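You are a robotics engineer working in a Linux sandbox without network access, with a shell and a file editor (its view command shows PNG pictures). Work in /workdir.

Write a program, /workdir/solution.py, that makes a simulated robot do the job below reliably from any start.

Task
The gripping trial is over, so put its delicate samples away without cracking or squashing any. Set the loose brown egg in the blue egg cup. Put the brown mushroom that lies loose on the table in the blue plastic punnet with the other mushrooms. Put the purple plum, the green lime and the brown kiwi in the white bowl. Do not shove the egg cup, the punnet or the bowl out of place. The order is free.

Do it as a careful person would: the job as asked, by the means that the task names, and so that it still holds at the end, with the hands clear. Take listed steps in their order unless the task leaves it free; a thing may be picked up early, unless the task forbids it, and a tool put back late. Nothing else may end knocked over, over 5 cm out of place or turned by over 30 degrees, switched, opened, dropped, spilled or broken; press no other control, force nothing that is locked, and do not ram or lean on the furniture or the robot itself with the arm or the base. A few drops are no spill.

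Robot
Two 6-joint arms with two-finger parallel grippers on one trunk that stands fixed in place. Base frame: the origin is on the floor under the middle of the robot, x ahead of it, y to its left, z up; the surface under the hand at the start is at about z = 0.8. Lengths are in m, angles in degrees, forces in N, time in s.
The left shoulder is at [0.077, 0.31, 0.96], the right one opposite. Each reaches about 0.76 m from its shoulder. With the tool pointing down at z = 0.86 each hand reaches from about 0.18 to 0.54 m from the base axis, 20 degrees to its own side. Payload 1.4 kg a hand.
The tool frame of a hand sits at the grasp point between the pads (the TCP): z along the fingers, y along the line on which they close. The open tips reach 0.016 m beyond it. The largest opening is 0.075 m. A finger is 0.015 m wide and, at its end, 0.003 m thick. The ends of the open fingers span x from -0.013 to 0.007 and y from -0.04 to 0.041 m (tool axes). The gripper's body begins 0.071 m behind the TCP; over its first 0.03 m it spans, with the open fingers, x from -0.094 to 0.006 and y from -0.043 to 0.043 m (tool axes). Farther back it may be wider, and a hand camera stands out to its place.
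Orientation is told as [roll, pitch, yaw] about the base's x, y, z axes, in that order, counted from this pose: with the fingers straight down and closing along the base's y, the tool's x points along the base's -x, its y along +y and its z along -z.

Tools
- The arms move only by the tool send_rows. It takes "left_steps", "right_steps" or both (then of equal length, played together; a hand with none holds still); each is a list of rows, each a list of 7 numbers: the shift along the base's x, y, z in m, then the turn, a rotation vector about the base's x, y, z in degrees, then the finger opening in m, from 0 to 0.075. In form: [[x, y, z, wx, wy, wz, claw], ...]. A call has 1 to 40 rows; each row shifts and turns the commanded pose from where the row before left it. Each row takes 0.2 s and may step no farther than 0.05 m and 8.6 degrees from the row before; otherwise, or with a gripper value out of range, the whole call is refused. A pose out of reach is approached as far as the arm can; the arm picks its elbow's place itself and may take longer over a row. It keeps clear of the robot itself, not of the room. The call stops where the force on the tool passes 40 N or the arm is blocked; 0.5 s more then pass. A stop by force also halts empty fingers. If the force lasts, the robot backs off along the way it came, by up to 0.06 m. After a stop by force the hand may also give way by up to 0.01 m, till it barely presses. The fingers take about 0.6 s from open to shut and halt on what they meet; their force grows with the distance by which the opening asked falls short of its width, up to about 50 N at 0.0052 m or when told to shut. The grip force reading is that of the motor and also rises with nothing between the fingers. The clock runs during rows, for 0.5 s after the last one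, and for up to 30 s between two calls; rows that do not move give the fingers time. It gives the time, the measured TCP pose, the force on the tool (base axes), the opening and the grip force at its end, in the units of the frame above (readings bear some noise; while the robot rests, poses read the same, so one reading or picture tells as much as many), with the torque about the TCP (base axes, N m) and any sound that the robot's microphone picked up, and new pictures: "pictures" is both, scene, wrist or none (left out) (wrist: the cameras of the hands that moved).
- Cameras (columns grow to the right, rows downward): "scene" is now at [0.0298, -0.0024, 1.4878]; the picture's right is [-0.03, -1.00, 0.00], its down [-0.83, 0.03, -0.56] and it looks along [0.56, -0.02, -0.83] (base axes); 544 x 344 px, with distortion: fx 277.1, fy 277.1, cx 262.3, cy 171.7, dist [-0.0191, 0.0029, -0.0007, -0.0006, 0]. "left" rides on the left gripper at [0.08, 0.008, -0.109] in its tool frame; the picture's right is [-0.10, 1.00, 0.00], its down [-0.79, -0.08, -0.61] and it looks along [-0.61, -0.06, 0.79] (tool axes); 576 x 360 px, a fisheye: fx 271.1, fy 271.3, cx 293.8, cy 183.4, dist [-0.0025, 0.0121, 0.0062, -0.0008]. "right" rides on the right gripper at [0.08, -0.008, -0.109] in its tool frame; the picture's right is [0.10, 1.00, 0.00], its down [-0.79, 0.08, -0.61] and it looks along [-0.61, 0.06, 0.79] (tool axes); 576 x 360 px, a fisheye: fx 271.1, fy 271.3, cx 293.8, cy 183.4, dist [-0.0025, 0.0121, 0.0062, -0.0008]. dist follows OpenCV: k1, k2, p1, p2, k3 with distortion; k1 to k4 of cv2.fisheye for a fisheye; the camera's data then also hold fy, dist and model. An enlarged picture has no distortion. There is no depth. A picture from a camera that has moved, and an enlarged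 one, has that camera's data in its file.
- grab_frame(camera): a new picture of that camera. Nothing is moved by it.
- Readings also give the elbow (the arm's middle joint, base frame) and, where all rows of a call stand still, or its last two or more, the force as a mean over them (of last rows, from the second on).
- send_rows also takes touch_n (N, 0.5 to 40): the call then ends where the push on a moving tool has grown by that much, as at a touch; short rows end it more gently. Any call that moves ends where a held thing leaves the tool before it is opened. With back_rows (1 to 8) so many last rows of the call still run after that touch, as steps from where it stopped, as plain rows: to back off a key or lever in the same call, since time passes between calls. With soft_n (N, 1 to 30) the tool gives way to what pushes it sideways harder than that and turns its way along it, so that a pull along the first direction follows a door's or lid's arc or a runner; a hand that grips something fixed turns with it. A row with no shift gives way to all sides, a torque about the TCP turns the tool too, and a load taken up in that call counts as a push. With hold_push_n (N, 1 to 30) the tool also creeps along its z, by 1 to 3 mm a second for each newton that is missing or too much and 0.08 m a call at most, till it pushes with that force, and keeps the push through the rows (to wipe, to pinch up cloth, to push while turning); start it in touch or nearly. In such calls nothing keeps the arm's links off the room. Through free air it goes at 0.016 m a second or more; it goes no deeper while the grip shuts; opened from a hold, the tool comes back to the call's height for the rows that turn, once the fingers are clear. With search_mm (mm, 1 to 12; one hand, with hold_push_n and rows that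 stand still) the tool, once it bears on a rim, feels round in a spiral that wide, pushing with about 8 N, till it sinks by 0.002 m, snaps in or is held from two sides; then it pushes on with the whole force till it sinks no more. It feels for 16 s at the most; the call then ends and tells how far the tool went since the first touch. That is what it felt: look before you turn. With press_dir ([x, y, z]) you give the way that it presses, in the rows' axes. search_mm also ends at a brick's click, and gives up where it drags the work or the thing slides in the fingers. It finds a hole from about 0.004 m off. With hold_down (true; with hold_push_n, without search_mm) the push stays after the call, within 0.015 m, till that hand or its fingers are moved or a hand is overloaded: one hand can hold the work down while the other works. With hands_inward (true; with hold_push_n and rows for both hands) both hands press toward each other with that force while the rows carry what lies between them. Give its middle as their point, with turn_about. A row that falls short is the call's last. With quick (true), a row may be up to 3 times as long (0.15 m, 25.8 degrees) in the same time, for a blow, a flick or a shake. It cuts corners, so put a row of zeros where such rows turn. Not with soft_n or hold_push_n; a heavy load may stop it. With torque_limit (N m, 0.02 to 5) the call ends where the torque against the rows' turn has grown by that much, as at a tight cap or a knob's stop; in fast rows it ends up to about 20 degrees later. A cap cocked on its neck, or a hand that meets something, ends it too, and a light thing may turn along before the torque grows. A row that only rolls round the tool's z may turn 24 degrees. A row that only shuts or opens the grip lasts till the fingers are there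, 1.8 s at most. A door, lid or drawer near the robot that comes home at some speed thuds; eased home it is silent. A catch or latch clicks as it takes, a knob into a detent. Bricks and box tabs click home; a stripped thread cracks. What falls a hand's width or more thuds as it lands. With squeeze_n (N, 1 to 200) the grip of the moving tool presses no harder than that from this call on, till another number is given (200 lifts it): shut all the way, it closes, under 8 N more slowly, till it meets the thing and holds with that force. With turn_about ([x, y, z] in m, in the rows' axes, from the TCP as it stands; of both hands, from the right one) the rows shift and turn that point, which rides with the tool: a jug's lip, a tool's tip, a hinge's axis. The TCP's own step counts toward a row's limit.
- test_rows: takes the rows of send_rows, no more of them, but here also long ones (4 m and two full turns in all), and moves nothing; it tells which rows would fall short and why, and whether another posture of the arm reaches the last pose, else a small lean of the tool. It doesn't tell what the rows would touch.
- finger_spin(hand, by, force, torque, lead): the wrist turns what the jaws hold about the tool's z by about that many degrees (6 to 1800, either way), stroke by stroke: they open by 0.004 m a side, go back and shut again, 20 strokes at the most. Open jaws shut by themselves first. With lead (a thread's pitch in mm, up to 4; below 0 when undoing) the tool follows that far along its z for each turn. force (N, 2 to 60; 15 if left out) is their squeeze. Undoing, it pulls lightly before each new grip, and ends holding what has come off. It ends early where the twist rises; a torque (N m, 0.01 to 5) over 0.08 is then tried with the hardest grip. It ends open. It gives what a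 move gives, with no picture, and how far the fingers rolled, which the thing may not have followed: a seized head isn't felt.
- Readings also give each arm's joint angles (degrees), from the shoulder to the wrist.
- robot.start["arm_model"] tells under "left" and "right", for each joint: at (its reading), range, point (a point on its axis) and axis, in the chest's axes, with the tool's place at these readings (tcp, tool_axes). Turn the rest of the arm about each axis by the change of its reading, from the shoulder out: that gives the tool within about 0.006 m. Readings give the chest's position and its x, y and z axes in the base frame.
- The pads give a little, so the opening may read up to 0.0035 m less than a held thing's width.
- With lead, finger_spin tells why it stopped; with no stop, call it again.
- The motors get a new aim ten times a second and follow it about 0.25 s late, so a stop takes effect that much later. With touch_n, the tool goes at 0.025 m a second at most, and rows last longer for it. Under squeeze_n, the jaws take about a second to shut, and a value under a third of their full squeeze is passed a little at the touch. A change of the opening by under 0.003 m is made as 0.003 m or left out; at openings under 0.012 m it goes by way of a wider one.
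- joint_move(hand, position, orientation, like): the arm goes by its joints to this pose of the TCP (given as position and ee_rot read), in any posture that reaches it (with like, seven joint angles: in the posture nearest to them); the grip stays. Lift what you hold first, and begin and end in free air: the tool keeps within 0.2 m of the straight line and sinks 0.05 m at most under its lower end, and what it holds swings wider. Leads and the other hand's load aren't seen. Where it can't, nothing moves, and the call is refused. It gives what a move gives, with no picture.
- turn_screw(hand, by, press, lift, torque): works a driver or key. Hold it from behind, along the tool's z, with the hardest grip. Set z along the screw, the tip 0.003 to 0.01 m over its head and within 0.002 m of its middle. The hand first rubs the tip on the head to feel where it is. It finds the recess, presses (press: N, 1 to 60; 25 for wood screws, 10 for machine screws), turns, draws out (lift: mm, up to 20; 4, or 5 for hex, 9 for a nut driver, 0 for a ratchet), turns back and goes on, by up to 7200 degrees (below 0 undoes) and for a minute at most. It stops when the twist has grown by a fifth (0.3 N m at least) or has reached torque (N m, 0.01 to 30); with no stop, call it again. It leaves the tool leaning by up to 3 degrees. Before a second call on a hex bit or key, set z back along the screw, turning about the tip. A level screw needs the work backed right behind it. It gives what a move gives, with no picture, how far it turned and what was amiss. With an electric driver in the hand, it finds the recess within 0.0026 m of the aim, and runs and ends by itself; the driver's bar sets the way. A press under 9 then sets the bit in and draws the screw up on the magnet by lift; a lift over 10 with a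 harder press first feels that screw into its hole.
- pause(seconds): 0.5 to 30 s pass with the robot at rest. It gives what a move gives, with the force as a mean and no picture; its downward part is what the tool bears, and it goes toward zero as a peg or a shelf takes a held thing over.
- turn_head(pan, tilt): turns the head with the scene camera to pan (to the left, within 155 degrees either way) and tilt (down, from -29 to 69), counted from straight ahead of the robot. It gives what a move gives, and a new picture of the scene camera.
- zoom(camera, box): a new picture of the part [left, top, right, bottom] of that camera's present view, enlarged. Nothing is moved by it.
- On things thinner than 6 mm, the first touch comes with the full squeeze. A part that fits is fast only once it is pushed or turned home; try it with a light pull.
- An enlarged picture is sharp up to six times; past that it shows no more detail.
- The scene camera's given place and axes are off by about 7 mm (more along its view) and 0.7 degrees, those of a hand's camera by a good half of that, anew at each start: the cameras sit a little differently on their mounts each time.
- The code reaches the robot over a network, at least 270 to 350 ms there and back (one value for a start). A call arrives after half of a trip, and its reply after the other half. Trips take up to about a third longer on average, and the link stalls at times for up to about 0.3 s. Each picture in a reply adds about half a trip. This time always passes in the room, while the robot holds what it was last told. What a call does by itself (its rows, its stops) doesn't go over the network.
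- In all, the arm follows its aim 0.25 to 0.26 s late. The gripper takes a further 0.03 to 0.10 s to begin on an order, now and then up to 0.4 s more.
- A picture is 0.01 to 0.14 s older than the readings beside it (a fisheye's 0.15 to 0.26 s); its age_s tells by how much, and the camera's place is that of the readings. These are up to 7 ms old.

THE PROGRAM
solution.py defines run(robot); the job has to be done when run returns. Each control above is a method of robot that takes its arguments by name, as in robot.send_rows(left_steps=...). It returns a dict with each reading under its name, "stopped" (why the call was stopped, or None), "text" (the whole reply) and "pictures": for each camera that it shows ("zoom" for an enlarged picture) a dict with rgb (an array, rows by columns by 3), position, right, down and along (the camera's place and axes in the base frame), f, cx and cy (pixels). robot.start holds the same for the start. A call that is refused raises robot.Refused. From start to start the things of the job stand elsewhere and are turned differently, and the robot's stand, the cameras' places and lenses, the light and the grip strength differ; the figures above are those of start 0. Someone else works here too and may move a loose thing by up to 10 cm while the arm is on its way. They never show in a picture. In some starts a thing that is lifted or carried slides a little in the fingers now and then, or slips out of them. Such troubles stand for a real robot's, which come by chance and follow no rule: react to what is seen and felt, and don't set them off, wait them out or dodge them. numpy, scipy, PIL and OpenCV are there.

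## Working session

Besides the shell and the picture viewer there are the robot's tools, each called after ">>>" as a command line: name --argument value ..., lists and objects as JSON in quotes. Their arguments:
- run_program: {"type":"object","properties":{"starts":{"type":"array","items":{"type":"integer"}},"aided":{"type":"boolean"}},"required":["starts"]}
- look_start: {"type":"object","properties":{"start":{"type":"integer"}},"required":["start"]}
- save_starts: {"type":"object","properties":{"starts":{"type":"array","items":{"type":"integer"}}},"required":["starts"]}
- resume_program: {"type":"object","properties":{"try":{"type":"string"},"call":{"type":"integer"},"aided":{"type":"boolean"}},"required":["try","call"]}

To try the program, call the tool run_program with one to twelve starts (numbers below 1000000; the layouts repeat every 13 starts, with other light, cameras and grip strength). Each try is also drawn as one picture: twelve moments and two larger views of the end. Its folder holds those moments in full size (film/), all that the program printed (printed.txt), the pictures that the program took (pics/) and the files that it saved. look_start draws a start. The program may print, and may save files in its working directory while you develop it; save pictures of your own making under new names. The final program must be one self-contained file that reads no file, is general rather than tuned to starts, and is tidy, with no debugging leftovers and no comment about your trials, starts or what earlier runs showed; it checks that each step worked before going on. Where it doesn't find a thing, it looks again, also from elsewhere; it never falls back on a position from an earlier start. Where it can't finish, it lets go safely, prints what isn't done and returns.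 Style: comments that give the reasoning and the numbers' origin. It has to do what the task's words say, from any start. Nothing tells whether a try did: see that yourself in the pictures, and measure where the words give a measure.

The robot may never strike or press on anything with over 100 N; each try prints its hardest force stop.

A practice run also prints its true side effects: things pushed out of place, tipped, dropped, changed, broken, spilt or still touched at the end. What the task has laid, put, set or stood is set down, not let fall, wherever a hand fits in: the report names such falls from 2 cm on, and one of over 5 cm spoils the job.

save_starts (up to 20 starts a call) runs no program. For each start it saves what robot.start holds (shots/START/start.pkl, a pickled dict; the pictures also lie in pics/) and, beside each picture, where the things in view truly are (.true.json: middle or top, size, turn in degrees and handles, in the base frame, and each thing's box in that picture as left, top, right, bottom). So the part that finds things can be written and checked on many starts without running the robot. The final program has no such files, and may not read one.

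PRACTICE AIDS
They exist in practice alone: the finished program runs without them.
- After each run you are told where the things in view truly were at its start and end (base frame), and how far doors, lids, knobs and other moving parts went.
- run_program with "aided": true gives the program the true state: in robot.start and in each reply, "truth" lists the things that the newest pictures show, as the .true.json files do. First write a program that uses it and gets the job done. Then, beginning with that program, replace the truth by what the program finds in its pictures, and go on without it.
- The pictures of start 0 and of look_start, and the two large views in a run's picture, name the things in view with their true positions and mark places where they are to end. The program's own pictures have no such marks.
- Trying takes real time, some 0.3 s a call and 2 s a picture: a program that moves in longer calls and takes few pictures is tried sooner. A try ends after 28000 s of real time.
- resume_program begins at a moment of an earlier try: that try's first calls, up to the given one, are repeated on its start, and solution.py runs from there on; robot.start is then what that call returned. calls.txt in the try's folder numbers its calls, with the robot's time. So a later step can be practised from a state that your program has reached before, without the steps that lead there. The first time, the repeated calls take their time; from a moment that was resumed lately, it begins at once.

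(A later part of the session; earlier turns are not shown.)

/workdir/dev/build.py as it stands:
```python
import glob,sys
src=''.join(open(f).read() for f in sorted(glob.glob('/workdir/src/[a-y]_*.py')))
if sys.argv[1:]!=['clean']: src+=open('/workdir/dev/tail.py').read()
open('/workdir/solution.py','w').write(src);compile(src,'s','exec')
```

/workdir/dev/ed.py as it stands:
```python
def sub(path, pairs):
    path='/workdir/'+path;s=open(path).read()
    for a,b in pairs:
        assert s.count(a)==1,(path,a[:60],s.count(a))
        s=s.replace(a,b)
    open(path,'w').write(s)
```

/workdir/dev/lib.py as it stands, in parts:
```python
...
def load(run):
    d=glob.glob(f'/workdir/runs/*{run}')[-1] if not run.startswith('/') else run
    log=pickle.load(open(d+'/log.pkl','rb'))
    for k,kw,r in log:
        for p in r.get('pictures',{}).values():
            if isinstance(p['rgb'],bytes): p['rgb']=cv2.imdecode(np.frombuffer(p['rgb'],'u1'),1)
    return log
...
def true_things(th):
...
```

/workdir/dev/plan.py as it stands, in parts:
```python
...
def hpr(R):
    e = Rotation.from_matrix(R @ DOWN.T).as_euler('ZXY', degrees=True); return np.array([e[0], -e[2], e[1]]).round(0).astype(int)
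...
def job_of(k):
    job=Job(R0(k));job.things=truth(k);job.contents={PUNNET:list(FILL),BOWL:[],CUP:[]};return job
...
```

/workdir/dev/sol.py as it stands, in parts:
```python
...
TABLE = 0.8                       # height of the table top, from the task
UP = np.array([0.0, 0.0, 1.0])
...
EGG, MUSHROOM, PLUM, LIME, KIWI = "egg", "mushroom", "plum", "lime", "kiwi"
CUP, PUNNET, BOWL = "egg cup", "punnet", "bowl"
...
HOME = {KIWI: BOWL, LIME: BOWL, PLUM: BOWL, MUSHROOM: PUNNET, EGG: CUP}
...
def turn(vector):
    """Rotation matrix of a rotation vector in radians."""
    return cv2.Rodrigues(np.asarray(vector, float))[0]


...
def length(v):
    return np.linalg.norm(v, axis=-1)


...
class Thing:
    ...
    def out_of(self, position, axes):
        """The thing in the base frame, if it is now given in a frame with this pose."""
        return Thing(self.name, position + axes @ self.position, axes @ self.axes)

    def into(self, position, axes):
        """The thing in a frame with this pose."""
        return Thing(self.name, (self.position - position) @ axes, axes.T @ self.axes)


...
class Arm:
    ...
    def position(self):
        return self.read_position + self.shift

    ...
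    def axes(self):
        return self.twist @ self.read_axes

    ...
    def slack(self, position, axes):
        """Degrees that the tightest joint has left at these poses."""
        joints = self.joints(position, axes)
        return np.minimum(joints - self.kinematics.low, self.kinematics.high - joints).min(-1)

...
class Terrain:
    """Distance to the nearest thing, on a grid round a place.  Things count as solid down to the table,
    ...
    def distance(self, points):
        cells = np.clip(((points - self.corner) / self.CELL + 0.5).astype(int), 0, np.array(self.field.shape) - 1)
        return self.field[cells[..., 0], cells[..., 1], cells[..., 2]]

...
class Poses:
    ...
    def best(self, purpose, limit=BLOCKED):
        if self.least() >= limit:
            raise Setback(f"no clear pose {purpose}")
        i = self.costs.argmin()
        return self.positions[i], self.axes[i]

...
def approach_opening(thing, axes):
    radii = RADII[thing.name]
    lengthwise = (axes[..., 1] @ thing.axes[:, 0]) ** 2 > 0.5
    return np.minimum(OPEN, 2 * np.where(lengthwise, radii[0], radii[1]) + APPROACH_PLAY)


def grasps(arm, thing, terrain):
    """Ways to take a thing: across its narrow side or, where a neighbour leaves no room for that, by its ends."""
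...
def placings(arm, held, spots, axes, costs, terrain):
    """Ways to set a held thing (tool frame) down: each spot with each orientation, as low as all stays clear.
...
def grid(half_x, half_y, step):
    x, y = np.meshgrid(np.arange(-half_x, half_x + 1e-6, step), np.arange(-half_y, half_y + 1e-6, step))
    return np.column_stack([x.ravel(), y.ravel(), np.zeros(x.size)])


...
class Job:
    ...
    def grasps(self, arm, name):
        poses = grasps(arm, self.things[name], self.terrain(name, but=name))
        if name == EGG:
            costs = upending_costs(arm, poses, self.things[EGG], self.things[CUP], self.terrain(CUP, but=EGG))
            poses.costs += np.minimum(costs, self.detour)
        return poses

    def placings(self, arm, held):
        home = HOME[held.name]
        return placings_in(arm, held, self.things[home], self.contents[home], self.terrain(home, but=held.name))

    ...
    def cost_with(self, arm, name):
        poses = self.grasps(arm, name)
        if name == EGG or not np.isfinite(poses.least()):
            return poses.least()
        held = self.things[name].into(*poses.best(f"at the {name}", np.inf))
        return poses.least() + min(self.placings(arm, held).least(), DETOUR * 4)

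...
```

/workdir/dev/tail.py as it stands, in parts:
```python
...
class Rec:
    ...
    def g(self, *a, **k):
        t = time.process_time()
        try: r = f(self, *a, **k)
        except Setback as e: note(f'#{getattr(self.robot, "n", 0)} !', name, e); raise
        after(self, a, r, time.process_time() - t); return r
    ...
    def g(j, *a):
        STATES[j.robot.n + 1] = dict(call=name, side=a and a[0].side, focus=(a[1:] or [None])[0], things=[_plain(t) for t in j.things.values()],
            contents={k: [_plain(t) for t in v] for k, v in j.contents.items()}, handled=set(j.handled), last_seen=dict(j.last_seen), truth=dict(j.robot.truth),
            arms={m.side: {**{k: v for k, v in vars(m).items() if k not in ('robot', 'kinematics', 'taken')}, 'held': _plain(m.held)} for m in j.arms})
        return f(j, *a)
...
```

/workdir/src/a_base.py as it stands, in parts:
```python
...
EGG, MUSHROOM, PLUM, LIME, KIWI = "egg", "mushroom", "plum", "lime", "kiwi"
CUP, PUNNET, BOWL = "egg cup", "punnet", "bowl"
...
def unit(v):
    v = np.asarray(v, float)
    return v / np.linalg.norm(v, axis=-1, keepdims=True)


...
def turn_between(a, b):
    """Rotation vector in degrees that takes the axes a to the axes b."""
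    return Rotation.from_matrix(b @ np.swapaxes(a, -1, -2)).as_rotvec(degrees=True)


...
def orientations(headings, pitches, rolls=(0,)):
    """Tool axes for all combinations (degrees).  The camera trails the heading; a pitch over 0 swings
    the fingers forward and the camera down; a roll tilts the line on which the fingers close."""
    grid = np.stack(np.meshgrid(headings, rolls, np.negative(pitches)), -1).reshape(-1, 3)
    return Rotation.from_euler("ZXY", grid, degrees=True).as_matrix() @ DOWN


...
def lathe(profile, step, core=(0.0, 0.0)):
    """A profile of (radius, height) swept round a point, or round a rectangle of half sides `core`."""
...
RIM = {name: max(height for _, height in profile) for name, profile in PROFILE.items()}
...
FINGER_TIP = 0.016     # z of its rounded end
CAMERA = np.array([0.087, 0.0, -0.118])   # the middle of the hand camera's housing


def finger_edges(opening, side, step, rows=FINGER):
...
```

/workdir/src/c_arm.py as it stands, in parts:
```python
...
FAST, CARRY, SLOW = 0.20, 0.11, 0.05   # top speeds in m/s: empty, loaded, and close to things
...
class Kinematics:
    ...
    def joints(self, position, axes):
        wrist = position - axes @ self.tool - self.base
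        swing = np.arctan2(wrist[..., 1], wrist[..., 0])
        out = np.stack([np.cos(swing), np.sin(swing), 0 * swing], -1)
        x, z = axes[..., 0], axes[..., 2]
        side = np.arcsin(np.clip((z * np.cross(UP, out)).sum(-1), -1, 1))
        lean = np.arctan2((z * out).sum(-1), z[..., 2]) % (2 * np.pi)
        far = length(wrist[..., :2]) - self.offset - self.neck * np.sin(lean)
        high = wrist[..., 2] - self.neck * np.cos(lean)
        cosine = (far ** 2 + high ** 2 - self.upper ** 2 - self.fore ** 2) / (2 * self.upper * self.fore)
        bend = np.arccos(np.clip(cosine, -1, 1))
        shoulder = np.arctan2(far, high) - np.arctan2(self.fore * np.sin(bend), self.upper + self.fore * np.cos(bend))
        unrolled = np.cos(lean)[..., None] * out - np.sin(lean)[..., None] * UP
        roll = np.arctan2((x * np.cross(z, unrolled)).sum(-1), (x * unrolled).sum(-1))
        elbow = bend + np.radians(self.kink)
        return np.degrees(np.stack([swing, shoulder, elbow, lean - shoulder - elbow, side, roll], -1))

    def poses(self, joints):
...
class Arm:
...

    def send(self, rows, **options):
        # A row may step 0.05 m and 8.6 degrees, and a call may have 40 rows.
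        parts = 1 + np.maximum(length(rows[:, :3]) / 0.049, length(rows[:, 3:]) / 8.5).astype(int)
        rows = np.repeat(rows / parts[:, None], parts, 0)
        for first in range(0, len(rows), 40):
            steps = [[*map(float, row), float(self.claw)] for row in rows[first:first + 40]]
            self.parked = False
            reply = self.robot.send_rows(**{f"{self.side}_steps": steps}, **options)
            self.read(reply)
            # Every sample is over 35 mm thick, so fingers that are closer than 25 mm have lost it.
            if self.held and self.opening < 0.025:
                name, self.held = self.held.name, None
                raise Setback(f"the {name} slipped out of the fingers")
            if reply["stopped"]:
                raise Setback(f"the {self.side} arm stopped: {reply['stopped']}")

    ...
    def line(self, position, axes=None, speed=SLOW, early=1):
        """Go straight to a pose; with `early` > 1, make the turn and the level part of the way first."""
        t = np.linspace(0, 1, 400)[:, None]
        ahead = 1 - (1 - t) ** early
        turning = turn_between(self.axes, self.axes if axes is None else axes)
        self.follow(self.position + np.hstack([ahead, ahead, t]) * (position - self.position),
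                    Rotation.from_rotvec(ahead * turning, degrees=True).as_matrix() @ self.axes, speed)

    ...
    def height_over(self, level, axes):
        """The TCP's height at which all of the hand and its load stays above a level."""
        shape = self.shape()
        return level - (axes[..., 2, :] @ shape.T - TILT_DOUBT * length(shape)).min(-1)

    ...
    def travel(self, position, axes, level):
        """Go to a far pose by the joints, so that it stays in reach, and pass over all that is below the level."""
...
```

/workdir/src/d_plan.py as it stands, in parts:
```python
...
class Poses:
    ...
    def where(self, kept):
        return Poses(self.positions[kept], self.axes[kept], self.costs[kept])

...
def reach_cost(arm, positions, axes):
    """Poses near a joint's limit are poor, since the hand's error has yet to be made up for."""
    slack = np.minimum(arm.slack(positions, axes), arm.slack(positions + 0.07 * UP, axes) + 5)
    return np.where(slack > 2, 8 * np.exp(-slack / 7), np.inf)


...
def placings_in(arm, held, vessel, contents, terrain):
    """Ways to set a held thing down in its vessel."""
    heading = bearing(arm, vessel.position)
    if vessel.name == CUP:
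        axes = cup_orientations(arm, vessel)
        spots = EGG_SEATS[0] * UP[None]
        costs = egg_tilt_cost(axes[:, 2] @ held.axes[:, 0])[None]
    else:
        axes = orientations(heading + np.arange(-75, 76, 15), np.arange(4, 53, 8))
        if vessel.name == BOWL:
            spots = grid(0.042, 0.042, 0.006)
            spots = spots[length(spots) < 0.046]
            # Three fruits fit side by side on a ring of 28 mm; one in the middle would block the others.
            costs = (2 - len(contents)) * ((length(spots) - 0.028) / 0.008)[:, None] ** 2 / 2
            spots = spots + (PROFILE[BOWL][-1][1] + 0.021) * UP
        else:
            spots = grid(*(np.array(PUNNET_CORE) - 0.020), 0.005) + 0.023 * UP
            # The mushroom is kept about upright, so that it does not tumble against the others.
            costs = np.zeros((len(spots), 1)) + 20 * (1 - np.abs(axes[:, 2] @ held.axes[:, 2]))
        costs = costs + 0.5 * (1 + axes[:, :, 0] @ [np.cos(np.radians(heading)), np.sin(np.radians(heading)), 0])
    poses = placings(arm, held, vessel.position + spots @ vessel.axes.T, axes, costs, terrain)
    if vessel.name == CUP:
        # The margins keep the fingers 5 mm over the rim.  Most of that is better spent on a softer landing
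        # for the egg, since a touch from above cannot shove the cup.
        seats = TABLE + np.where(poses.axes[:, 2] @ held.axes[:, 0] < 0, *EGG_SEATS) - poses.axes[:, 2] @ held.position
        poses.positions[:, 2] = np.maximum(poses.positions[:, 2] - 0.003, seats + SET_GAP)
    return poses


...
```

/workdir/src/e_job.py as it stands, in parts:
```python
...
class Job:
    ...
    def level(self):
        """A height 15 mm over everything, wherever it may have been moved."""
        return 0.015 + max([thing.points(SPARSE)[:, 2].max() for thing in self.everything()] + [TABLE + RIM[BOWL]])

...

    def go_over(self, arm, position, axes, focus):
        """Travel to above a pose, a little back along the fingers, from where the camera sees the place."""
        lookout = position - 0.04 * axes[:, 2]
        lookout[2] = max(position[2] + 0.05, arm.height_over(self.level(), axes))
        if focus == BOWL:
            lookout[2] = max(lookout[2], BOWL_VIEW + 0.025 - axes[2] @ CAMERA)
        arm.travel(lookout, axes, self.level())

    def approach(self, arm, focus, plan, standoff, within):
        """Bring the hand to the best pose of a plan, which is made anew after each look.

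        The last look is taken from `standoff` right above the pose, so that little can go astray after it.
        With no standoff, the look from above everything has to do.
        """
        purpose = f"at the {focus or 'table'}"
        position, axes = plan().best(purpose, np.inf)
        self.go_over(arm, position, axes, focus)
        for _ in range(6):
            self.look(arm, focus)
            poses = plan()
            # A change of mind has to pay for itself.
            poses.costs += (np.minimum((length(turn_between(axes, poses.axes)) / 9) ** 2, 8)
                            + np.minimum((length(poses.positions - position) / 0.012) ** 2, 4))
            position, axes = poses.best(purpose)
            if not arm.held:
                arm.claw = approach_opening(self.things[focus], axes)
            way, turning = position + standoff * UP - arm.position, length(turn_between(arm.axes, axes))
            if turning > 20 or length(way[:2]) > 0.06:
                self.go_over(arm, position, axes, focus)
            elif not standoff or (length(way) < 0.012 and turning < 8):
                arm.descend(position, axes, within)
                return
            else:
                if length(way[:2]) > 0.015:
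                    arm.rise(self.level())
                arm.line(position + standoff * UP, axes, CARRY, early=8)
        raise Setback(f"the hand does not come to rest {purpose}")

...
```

```bash
cd /workdir/dev; python - <<'EOF'
from lib import *
D={}
for k in range(40):
    W=true_things(json.load(open(f'/workdir/shots/{k}/pics/000_scene.true.json'))['things'])
    for n,t in W.items():
        if t.position[0]<.95: D.setdefault(n,[]).append((round(1000*min(np.hypot(t.position[0]-.077,t.position[1]-s*.31) for s in(1,-1))),k))
for n,v in D.items(): v.sort();print(n,v[:3],v[len(v)//2],v[-5:])
EOF
cat > bw2.py <<'EOF'
from plan import *
def sim(k,dx):
    job=job_of(k);job.contents[BOWL]=[];s=f'{k}+{dx}';H=[];job.things[BOWL].position=job.things[BOWL].position+[dx,0,0];job.things[PUNNET].position=job.things[PUNNET].position+[dx,0,0]
    for i,name in enumerate((KIWI,LIME,PLUM,MUSHROOM)):
        c=[job.cost_with(a,name) for a in job.arms];arm=job.arms[np.argmin(c)]
        P,A=job.grasps(arm,name).best('');held=job.things.pop(name).into(P,A)
        try: P2,A2=job.placings(arm,held).best('')
        except Setback: s+=' | NONE';continue
        t=held.out_of(P2,A2).into(job.things[HOME[name]].position,np.eye(3));p=t.position.copy()
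        if i==0: t.position=np.r_[p[:2]*min(1,.019/(length(p[:2])+1e-9)),.034];t.axes=turn(np.arctan2(t.axes[1,0],t.axes[0,0])*UP)
        elif i<3:
            T=Terrain([Thing(BOWL,TABLE*UP)]+[x.out_of(TABLE*UP,np.eye(3)) for x in job.contents[BOWL]],TABLE*UP);g=grid(.046,.046,.002);g=g[length(g)<.047]
            z=np.arange(.03,.1,.001);rest=z[(T.distance(g[:,None]+(z+TABLE)[:,None]*UP)>=.0235).argmax(1)]
            j=(rest+.3*length(g[:,:2]-p[:2])).argmin();t.position=np.r_[g[j,:2],rest[j]]
        job.contents[HOME[name]].append(t)
        s+=f' | {arm.side[0]}{hpr(A2)[:2]} s{arm.slack(P2,A2):.0f} {(p*1000).round().astype(int)}>{t.position[2]*1000:.0f}'
    print(s,'d=%.0f'%(1000*length((job.things[BOWL].position-job.arms[1].kinematics.base)[:2])))
for dx in(0,.02,.04,.06,.08): sim(1,dx)
EOF
python bw2.py
```

```text
egg [(359, 4), (359, 17), (359, 30)] (435, 25) [(551, 24), (551, 37), (552, 3), (552, 16), (552, 29)]
egg cup [(356, 9), (356, 22), (356, 35)] (542, 19) [(578, 16), (578, 29), (593, 5), (593, 18), (593, 31)]
mushroom [(334, 0), (334, 13), (334, 26)] (426, 18) [(541, 23), (541, 36), (565, 1), (565, 14), (565, 27)]
punnet [(451, 9), (451, 22), (451, 35)] (565, 24) [(639, 14), (639, 27), (652, 10), (652, 23), (652, 36)]
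plum [(422, 9), (422, 22), (422, 35)] (547, 25) [(587, 16), (587, 29), (589, 5), (589, 18), (589, 31)]
bowl [(487, 9), (487, 22), (487, 35)] (555, 25) [(617, 23), (617, 36), (632, 1), (632, 14), (632, 27)]
lime [(309, 9), (309, 22), (309, 35)] (404, 18) [(510, 14), (510, 27), (586, 2), (586, 15), (586, 28)]
kiwi [(352, 0), (352, 13), (352, 26)] (464, 25) [(503, 20), (503, 33), (510, 3), (510, 16), (510, 29)]
1+0 | r[17 52] s18 [24  6 44]>34 | r[ 2 44] s29 [-36   0  62]>47 | r[ 2 52] s28 [  6 -30  79]>55 | l[-1 44] s25 [-25  10  35]>35 d=646
1+0.02 | r[32 52] s29 [-18 -12  57]>34 | r[17 52] s20 [-12  30  72]>53 | r[ 2 52] s34 [-42  12  78]>30 | l[-16  52] s28 [-15  10  39]>39 d=665
1+0.04 | r[16 52] s24 [-24  -6  57]>34 | r[16 52] s19 [-12 -36  75]>57 | r[ 1 52] s22 [-42  18  79]>30 | l[ 0 52] s22 [-30  10  41]>41 d=684
1+0.06 | r[16 52] s14 [-30  -6  62]>34 | r[16 52] s18 [-42   0  81]>45 | r[16 52] s21 [-42 -18  86]>55 | l[-15  52] s15 [-30  35  54]>54 d=703
1+0.08 | NONE | NONE | NONE | NONE d=722
```

```bash
cd /workdir/dev; python - <<'EOF'
from ed import sub
sub('src/d_plan.py',[
("""arm.slack(positions + 0.07 * UP, axes) + 5)
    return np.where(slack > 2, 8 * np.exp(-slack / 7), np.inf)""","""arm.slack(positions + 0.04 * UP, axes) + 8)
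    return np.where(slack > 2, 6 * np.exp(-slack / 6), np.inf)"""),
("((length(spots) - 0.028) / 0.008)[:, None] ** 2 / 2","np.minimum(((length(spots) - 0.028) / 0.011)[:, None] ** 2, 1.5)"),
("np.arange(-75, 76, 15), np.arange(4, 53, 8))","np.arange(-75, 76, 15), np.arange(4, 61, 8))"),
])
sub('src/c_arm.py',[("        bend = np.arccos(np.clip(cosine, -1, 1))\n","        bend = np.arccos(np.clip(cosine, -1, 0.99))   # out of reach, the arm stays just short of stretched\n")])
EOF
python bw2.py; python bw.py
```

```text
1+0 | r[17 52] s18 [24  6 44]>34 | r[ 2 44] s29 [-36   0  60]>45 | r[62 60] s12 [-6 36 72]>57 | l[-1 44] s25 [-25  10  35]>35 d=646
1+0.02 | r[17 44] s16 [-24  -6  53]>34 | r[17 60] s13 [36 12 60]>47 | r[17 60] s32 [-6 30 76]>55 | l[-1 44] s12 [-25  10  35]>35 d=665
1+0.04 | r[16 52] s24 [-24  -6  57]>34 | r[16 60] s17 [ 18 -24  76]>45 | r[16 60] s21 [ 12 -30  76]>57 | l[-15  52] s17 [-15  20  42]>42 d=684
1+0.06 | r[16 52] s10 [-24  -6  57]>34 | r[16 60] s12 [  6 -30  77]>45 | r[16 60] s17 [-18  30  76]>57 | l[ 0 52] s7 [-30  10  41]>41 d=703
1+0.08 | r[15 60] s16 [-24  -6  64]>34 | r[15 60] s10 [-12 -30  79]>45 | r[30 60] s13 [-24 -36  81]>57 | l[ 1 60] s18 [-30  40  58]>58 d=722
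release [41.4 59.5 68.6] rest [34.  46.7 55.6] [34. 47. 57.] drop [ 7.4 12.8 13. ] [10. 15. 18.]
```

```bash
cd /workdir/dev; python - <<'EOF'
from ed import sub
sub('src/a_base.py',[("""the hand camera's housing
""","""the hand camera's housing
LENS, LOOK = np.array([0.08, 0.0, -0.109]), unit([-0.61, 0.0, 0.79])   # its place and axis, from the task
""")])
sub('src/c_arm.py',[("""    def send(self, rows""","""    def view(self, positions, axes, points):
        \"\"\"For each position, the share of the points that the camera sees past the fingers and their load.\"\"\"
        rays = unit((points - positions[:, None]) @ axes - LENS)
        shape = self.shape()
        # The shape's points lie about 4 degrees apart, and the picture reaches 38 degrees from its middle.
        hidden = (rays @ unit(shape[shape[:, 2] > -0.07] - LENS).T).max(-1) > np.cos(np.radians(2.5))
        return (~hidden & (rays @ LOOK > np.cos(np.radians(35)))).mean(1)

    def send(self, rows""")])
sub('src/e_job.py',[("""    def go_over(self, arm""","""    def vantage(self, arm, position, axes, focus, leeway):
        \"\"\"A place for a look, within `leeway` beside a position: from there the egg might hide the whole cup.\"\"\"
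        if focus != CUP:
            return position
        places = position + grid(leeway, leeway, leeway / 4)
        view = arm.view(places, axes, self.things[CUP].position + lathe([(0.025, RIM[CUP])], 0.004))
        # The way from where the hand is counts too, so that it does not waver between two sides.
        ways = (length(places - position) + 0.3 * length(places - arm.position)) / leeway
        return places[(ways - 5 * np.minimum(view, 0.5 + 8 * leeway) + 5 * (arm.slack(places, axes) < 0)).argmin()]

    def go_over(self, arm"""),
("        arm.travel(lookout, axes, self.level())","        arm.travel(self.vantage(arm, lookout, axes, focus, 0.06), axes, self.level())"),
("""            position, axes = poses.best(purpose)
            if not arm.held:
                arm.claw = approach_opening(self.things[focus], axes)
            way, turning = position + standoff * UP - arm.position, length(turn_between(arm.axes, axes))
            if turning > 20 or length(way[:2]) > 0.06:
""","""            before, (position, axes) = position, poses.best(purpose)
            if not arm.held:
                arm.claw = approach_opening(self.things[focus], axes)
            halt = self.vantage(arm, position + standoff * UP, axes, focus, 0.016)
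            way, turning = halt - arm.position, length(turn_between(arm.axes, axes))
            if turning > 20 or length((position - before)[:2]) > 0.045:
"""),
("arm.line(position + standoff * UP, axes, CARRY, early=8)","arm.line(halt, axes, CARRY, early=8)"),
("The last look is taken from `standoff` right above the pose","The last look is taken from `standoff` above the pose"),
])
EOF
cat > p2.py <<'EOF'
from plan import *
job=job_of(3);arm=job.arms[0];cup=job.things[CUP];rim=cup.position+lathe([(0.025, RIM[CUP])], 0.004)
arm.opening=.042
for pitch in (-66,-58,-50,-42,-34,-26,-14,0,20,45,62):
    A=orientations([-100],[pitch])[0];egg=Thing(EGG,cup.position+.072*UP,turn([0,np.pi/2,0]));P=egg.position-A@[-.002,0,.005];arm.held=egg.into(P,A)
    look=P-.04*A[:,2];look[2]=max(P[2]+.05,arm.height_over(.883,A));s=f'{pitch}'
    for p,l in((look,.06),(P+.024*UP,.016)):
        v=job.vantage(arm,p,A,CUP,l);s+=f' | {(v-P)*1000} {arm.view(p[None],A,rim)[0]:.2f}>{arm.view(v[None],A,rim)[0]:.2f}';arm.read_position=v
    print(s)
EOF
python p2.py
```

```text
-66 | [-66.3 -96.   79.7] 0.00>0.65 | [-4.  0. 24.] 0.24>0.22
-58 | [-65.9 -93.4  64.9] 0.00>1.00 | [-8. 12. 24.] 0.24>0.24
-50 | [-50.3 -75.2  50. ] 0.00>1.00 | [-16.  12.  24.] 0.08>0.14
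-42 | [-49.6 -56.4  50. ] 0.20>1.00 | [ 0.  8. 24.] 0.00>0.22
-34 | [-48.9 -52.   50. ] 0.39>1.00 | [ -4. -16.  24.] 0.00>0.39
-26 | [-63.  -32.3  50. ] 0.47>1.00 | [ -8. -16.  24.] 0.00>0.49
-14 | [-16.7 -39.5  50. ] 0.55>1.00 | [ -4. -16.  24.] 0.33>0.57
0 | [  0. -30.  50.] 0.59>1.00 | [  0. -12.  24.] 0.47>0.61
20 | [  2.4 -16.5  50. ] 0.69>1.00 | [ 0.  0. 24.] 0.63>0.63
45 | [ 4.9 27.9 50. ] 1.00>1.00 | [ 0.  0. 24.] 0.76>0.76
62 | [ 6.1 34.8 61.2] 1.00>1.00 | [ 0.  0. 24.] 0.88>0.88
```

```bash
cd /workdir/dev; python - <<'EOF'
from ed import sub
sub('src/e_job.py',[("np.minimum(view, 0.5 + 8 * leeway)","np.minimum(view, 0.7)")])
EOF
python p2.py | head -5; python build.py
```

```text
-66 | [-66.3 -96.   79.7] 0.00>0.65 | [-4.  0. 24.] 0.24>0.22
-58 | [-65.9 -63.4  64.9] 0.00>0.76 | [-8. 12. 24.] 0.24>0.24
-50 | [-50.3 -45.2  50. ] 0.00>0.69 | [-16.  12.  24.] 0.08>0.14
-42 | [-49.6 -41.4  50. ] 0.20>0.76 | [ 0.  8. 24.] 0.00>0.22
-34 | [-48.9 -22.   50. ] 0.39>0.69 | [-12. -16.  24.] 0.00>0.41
```

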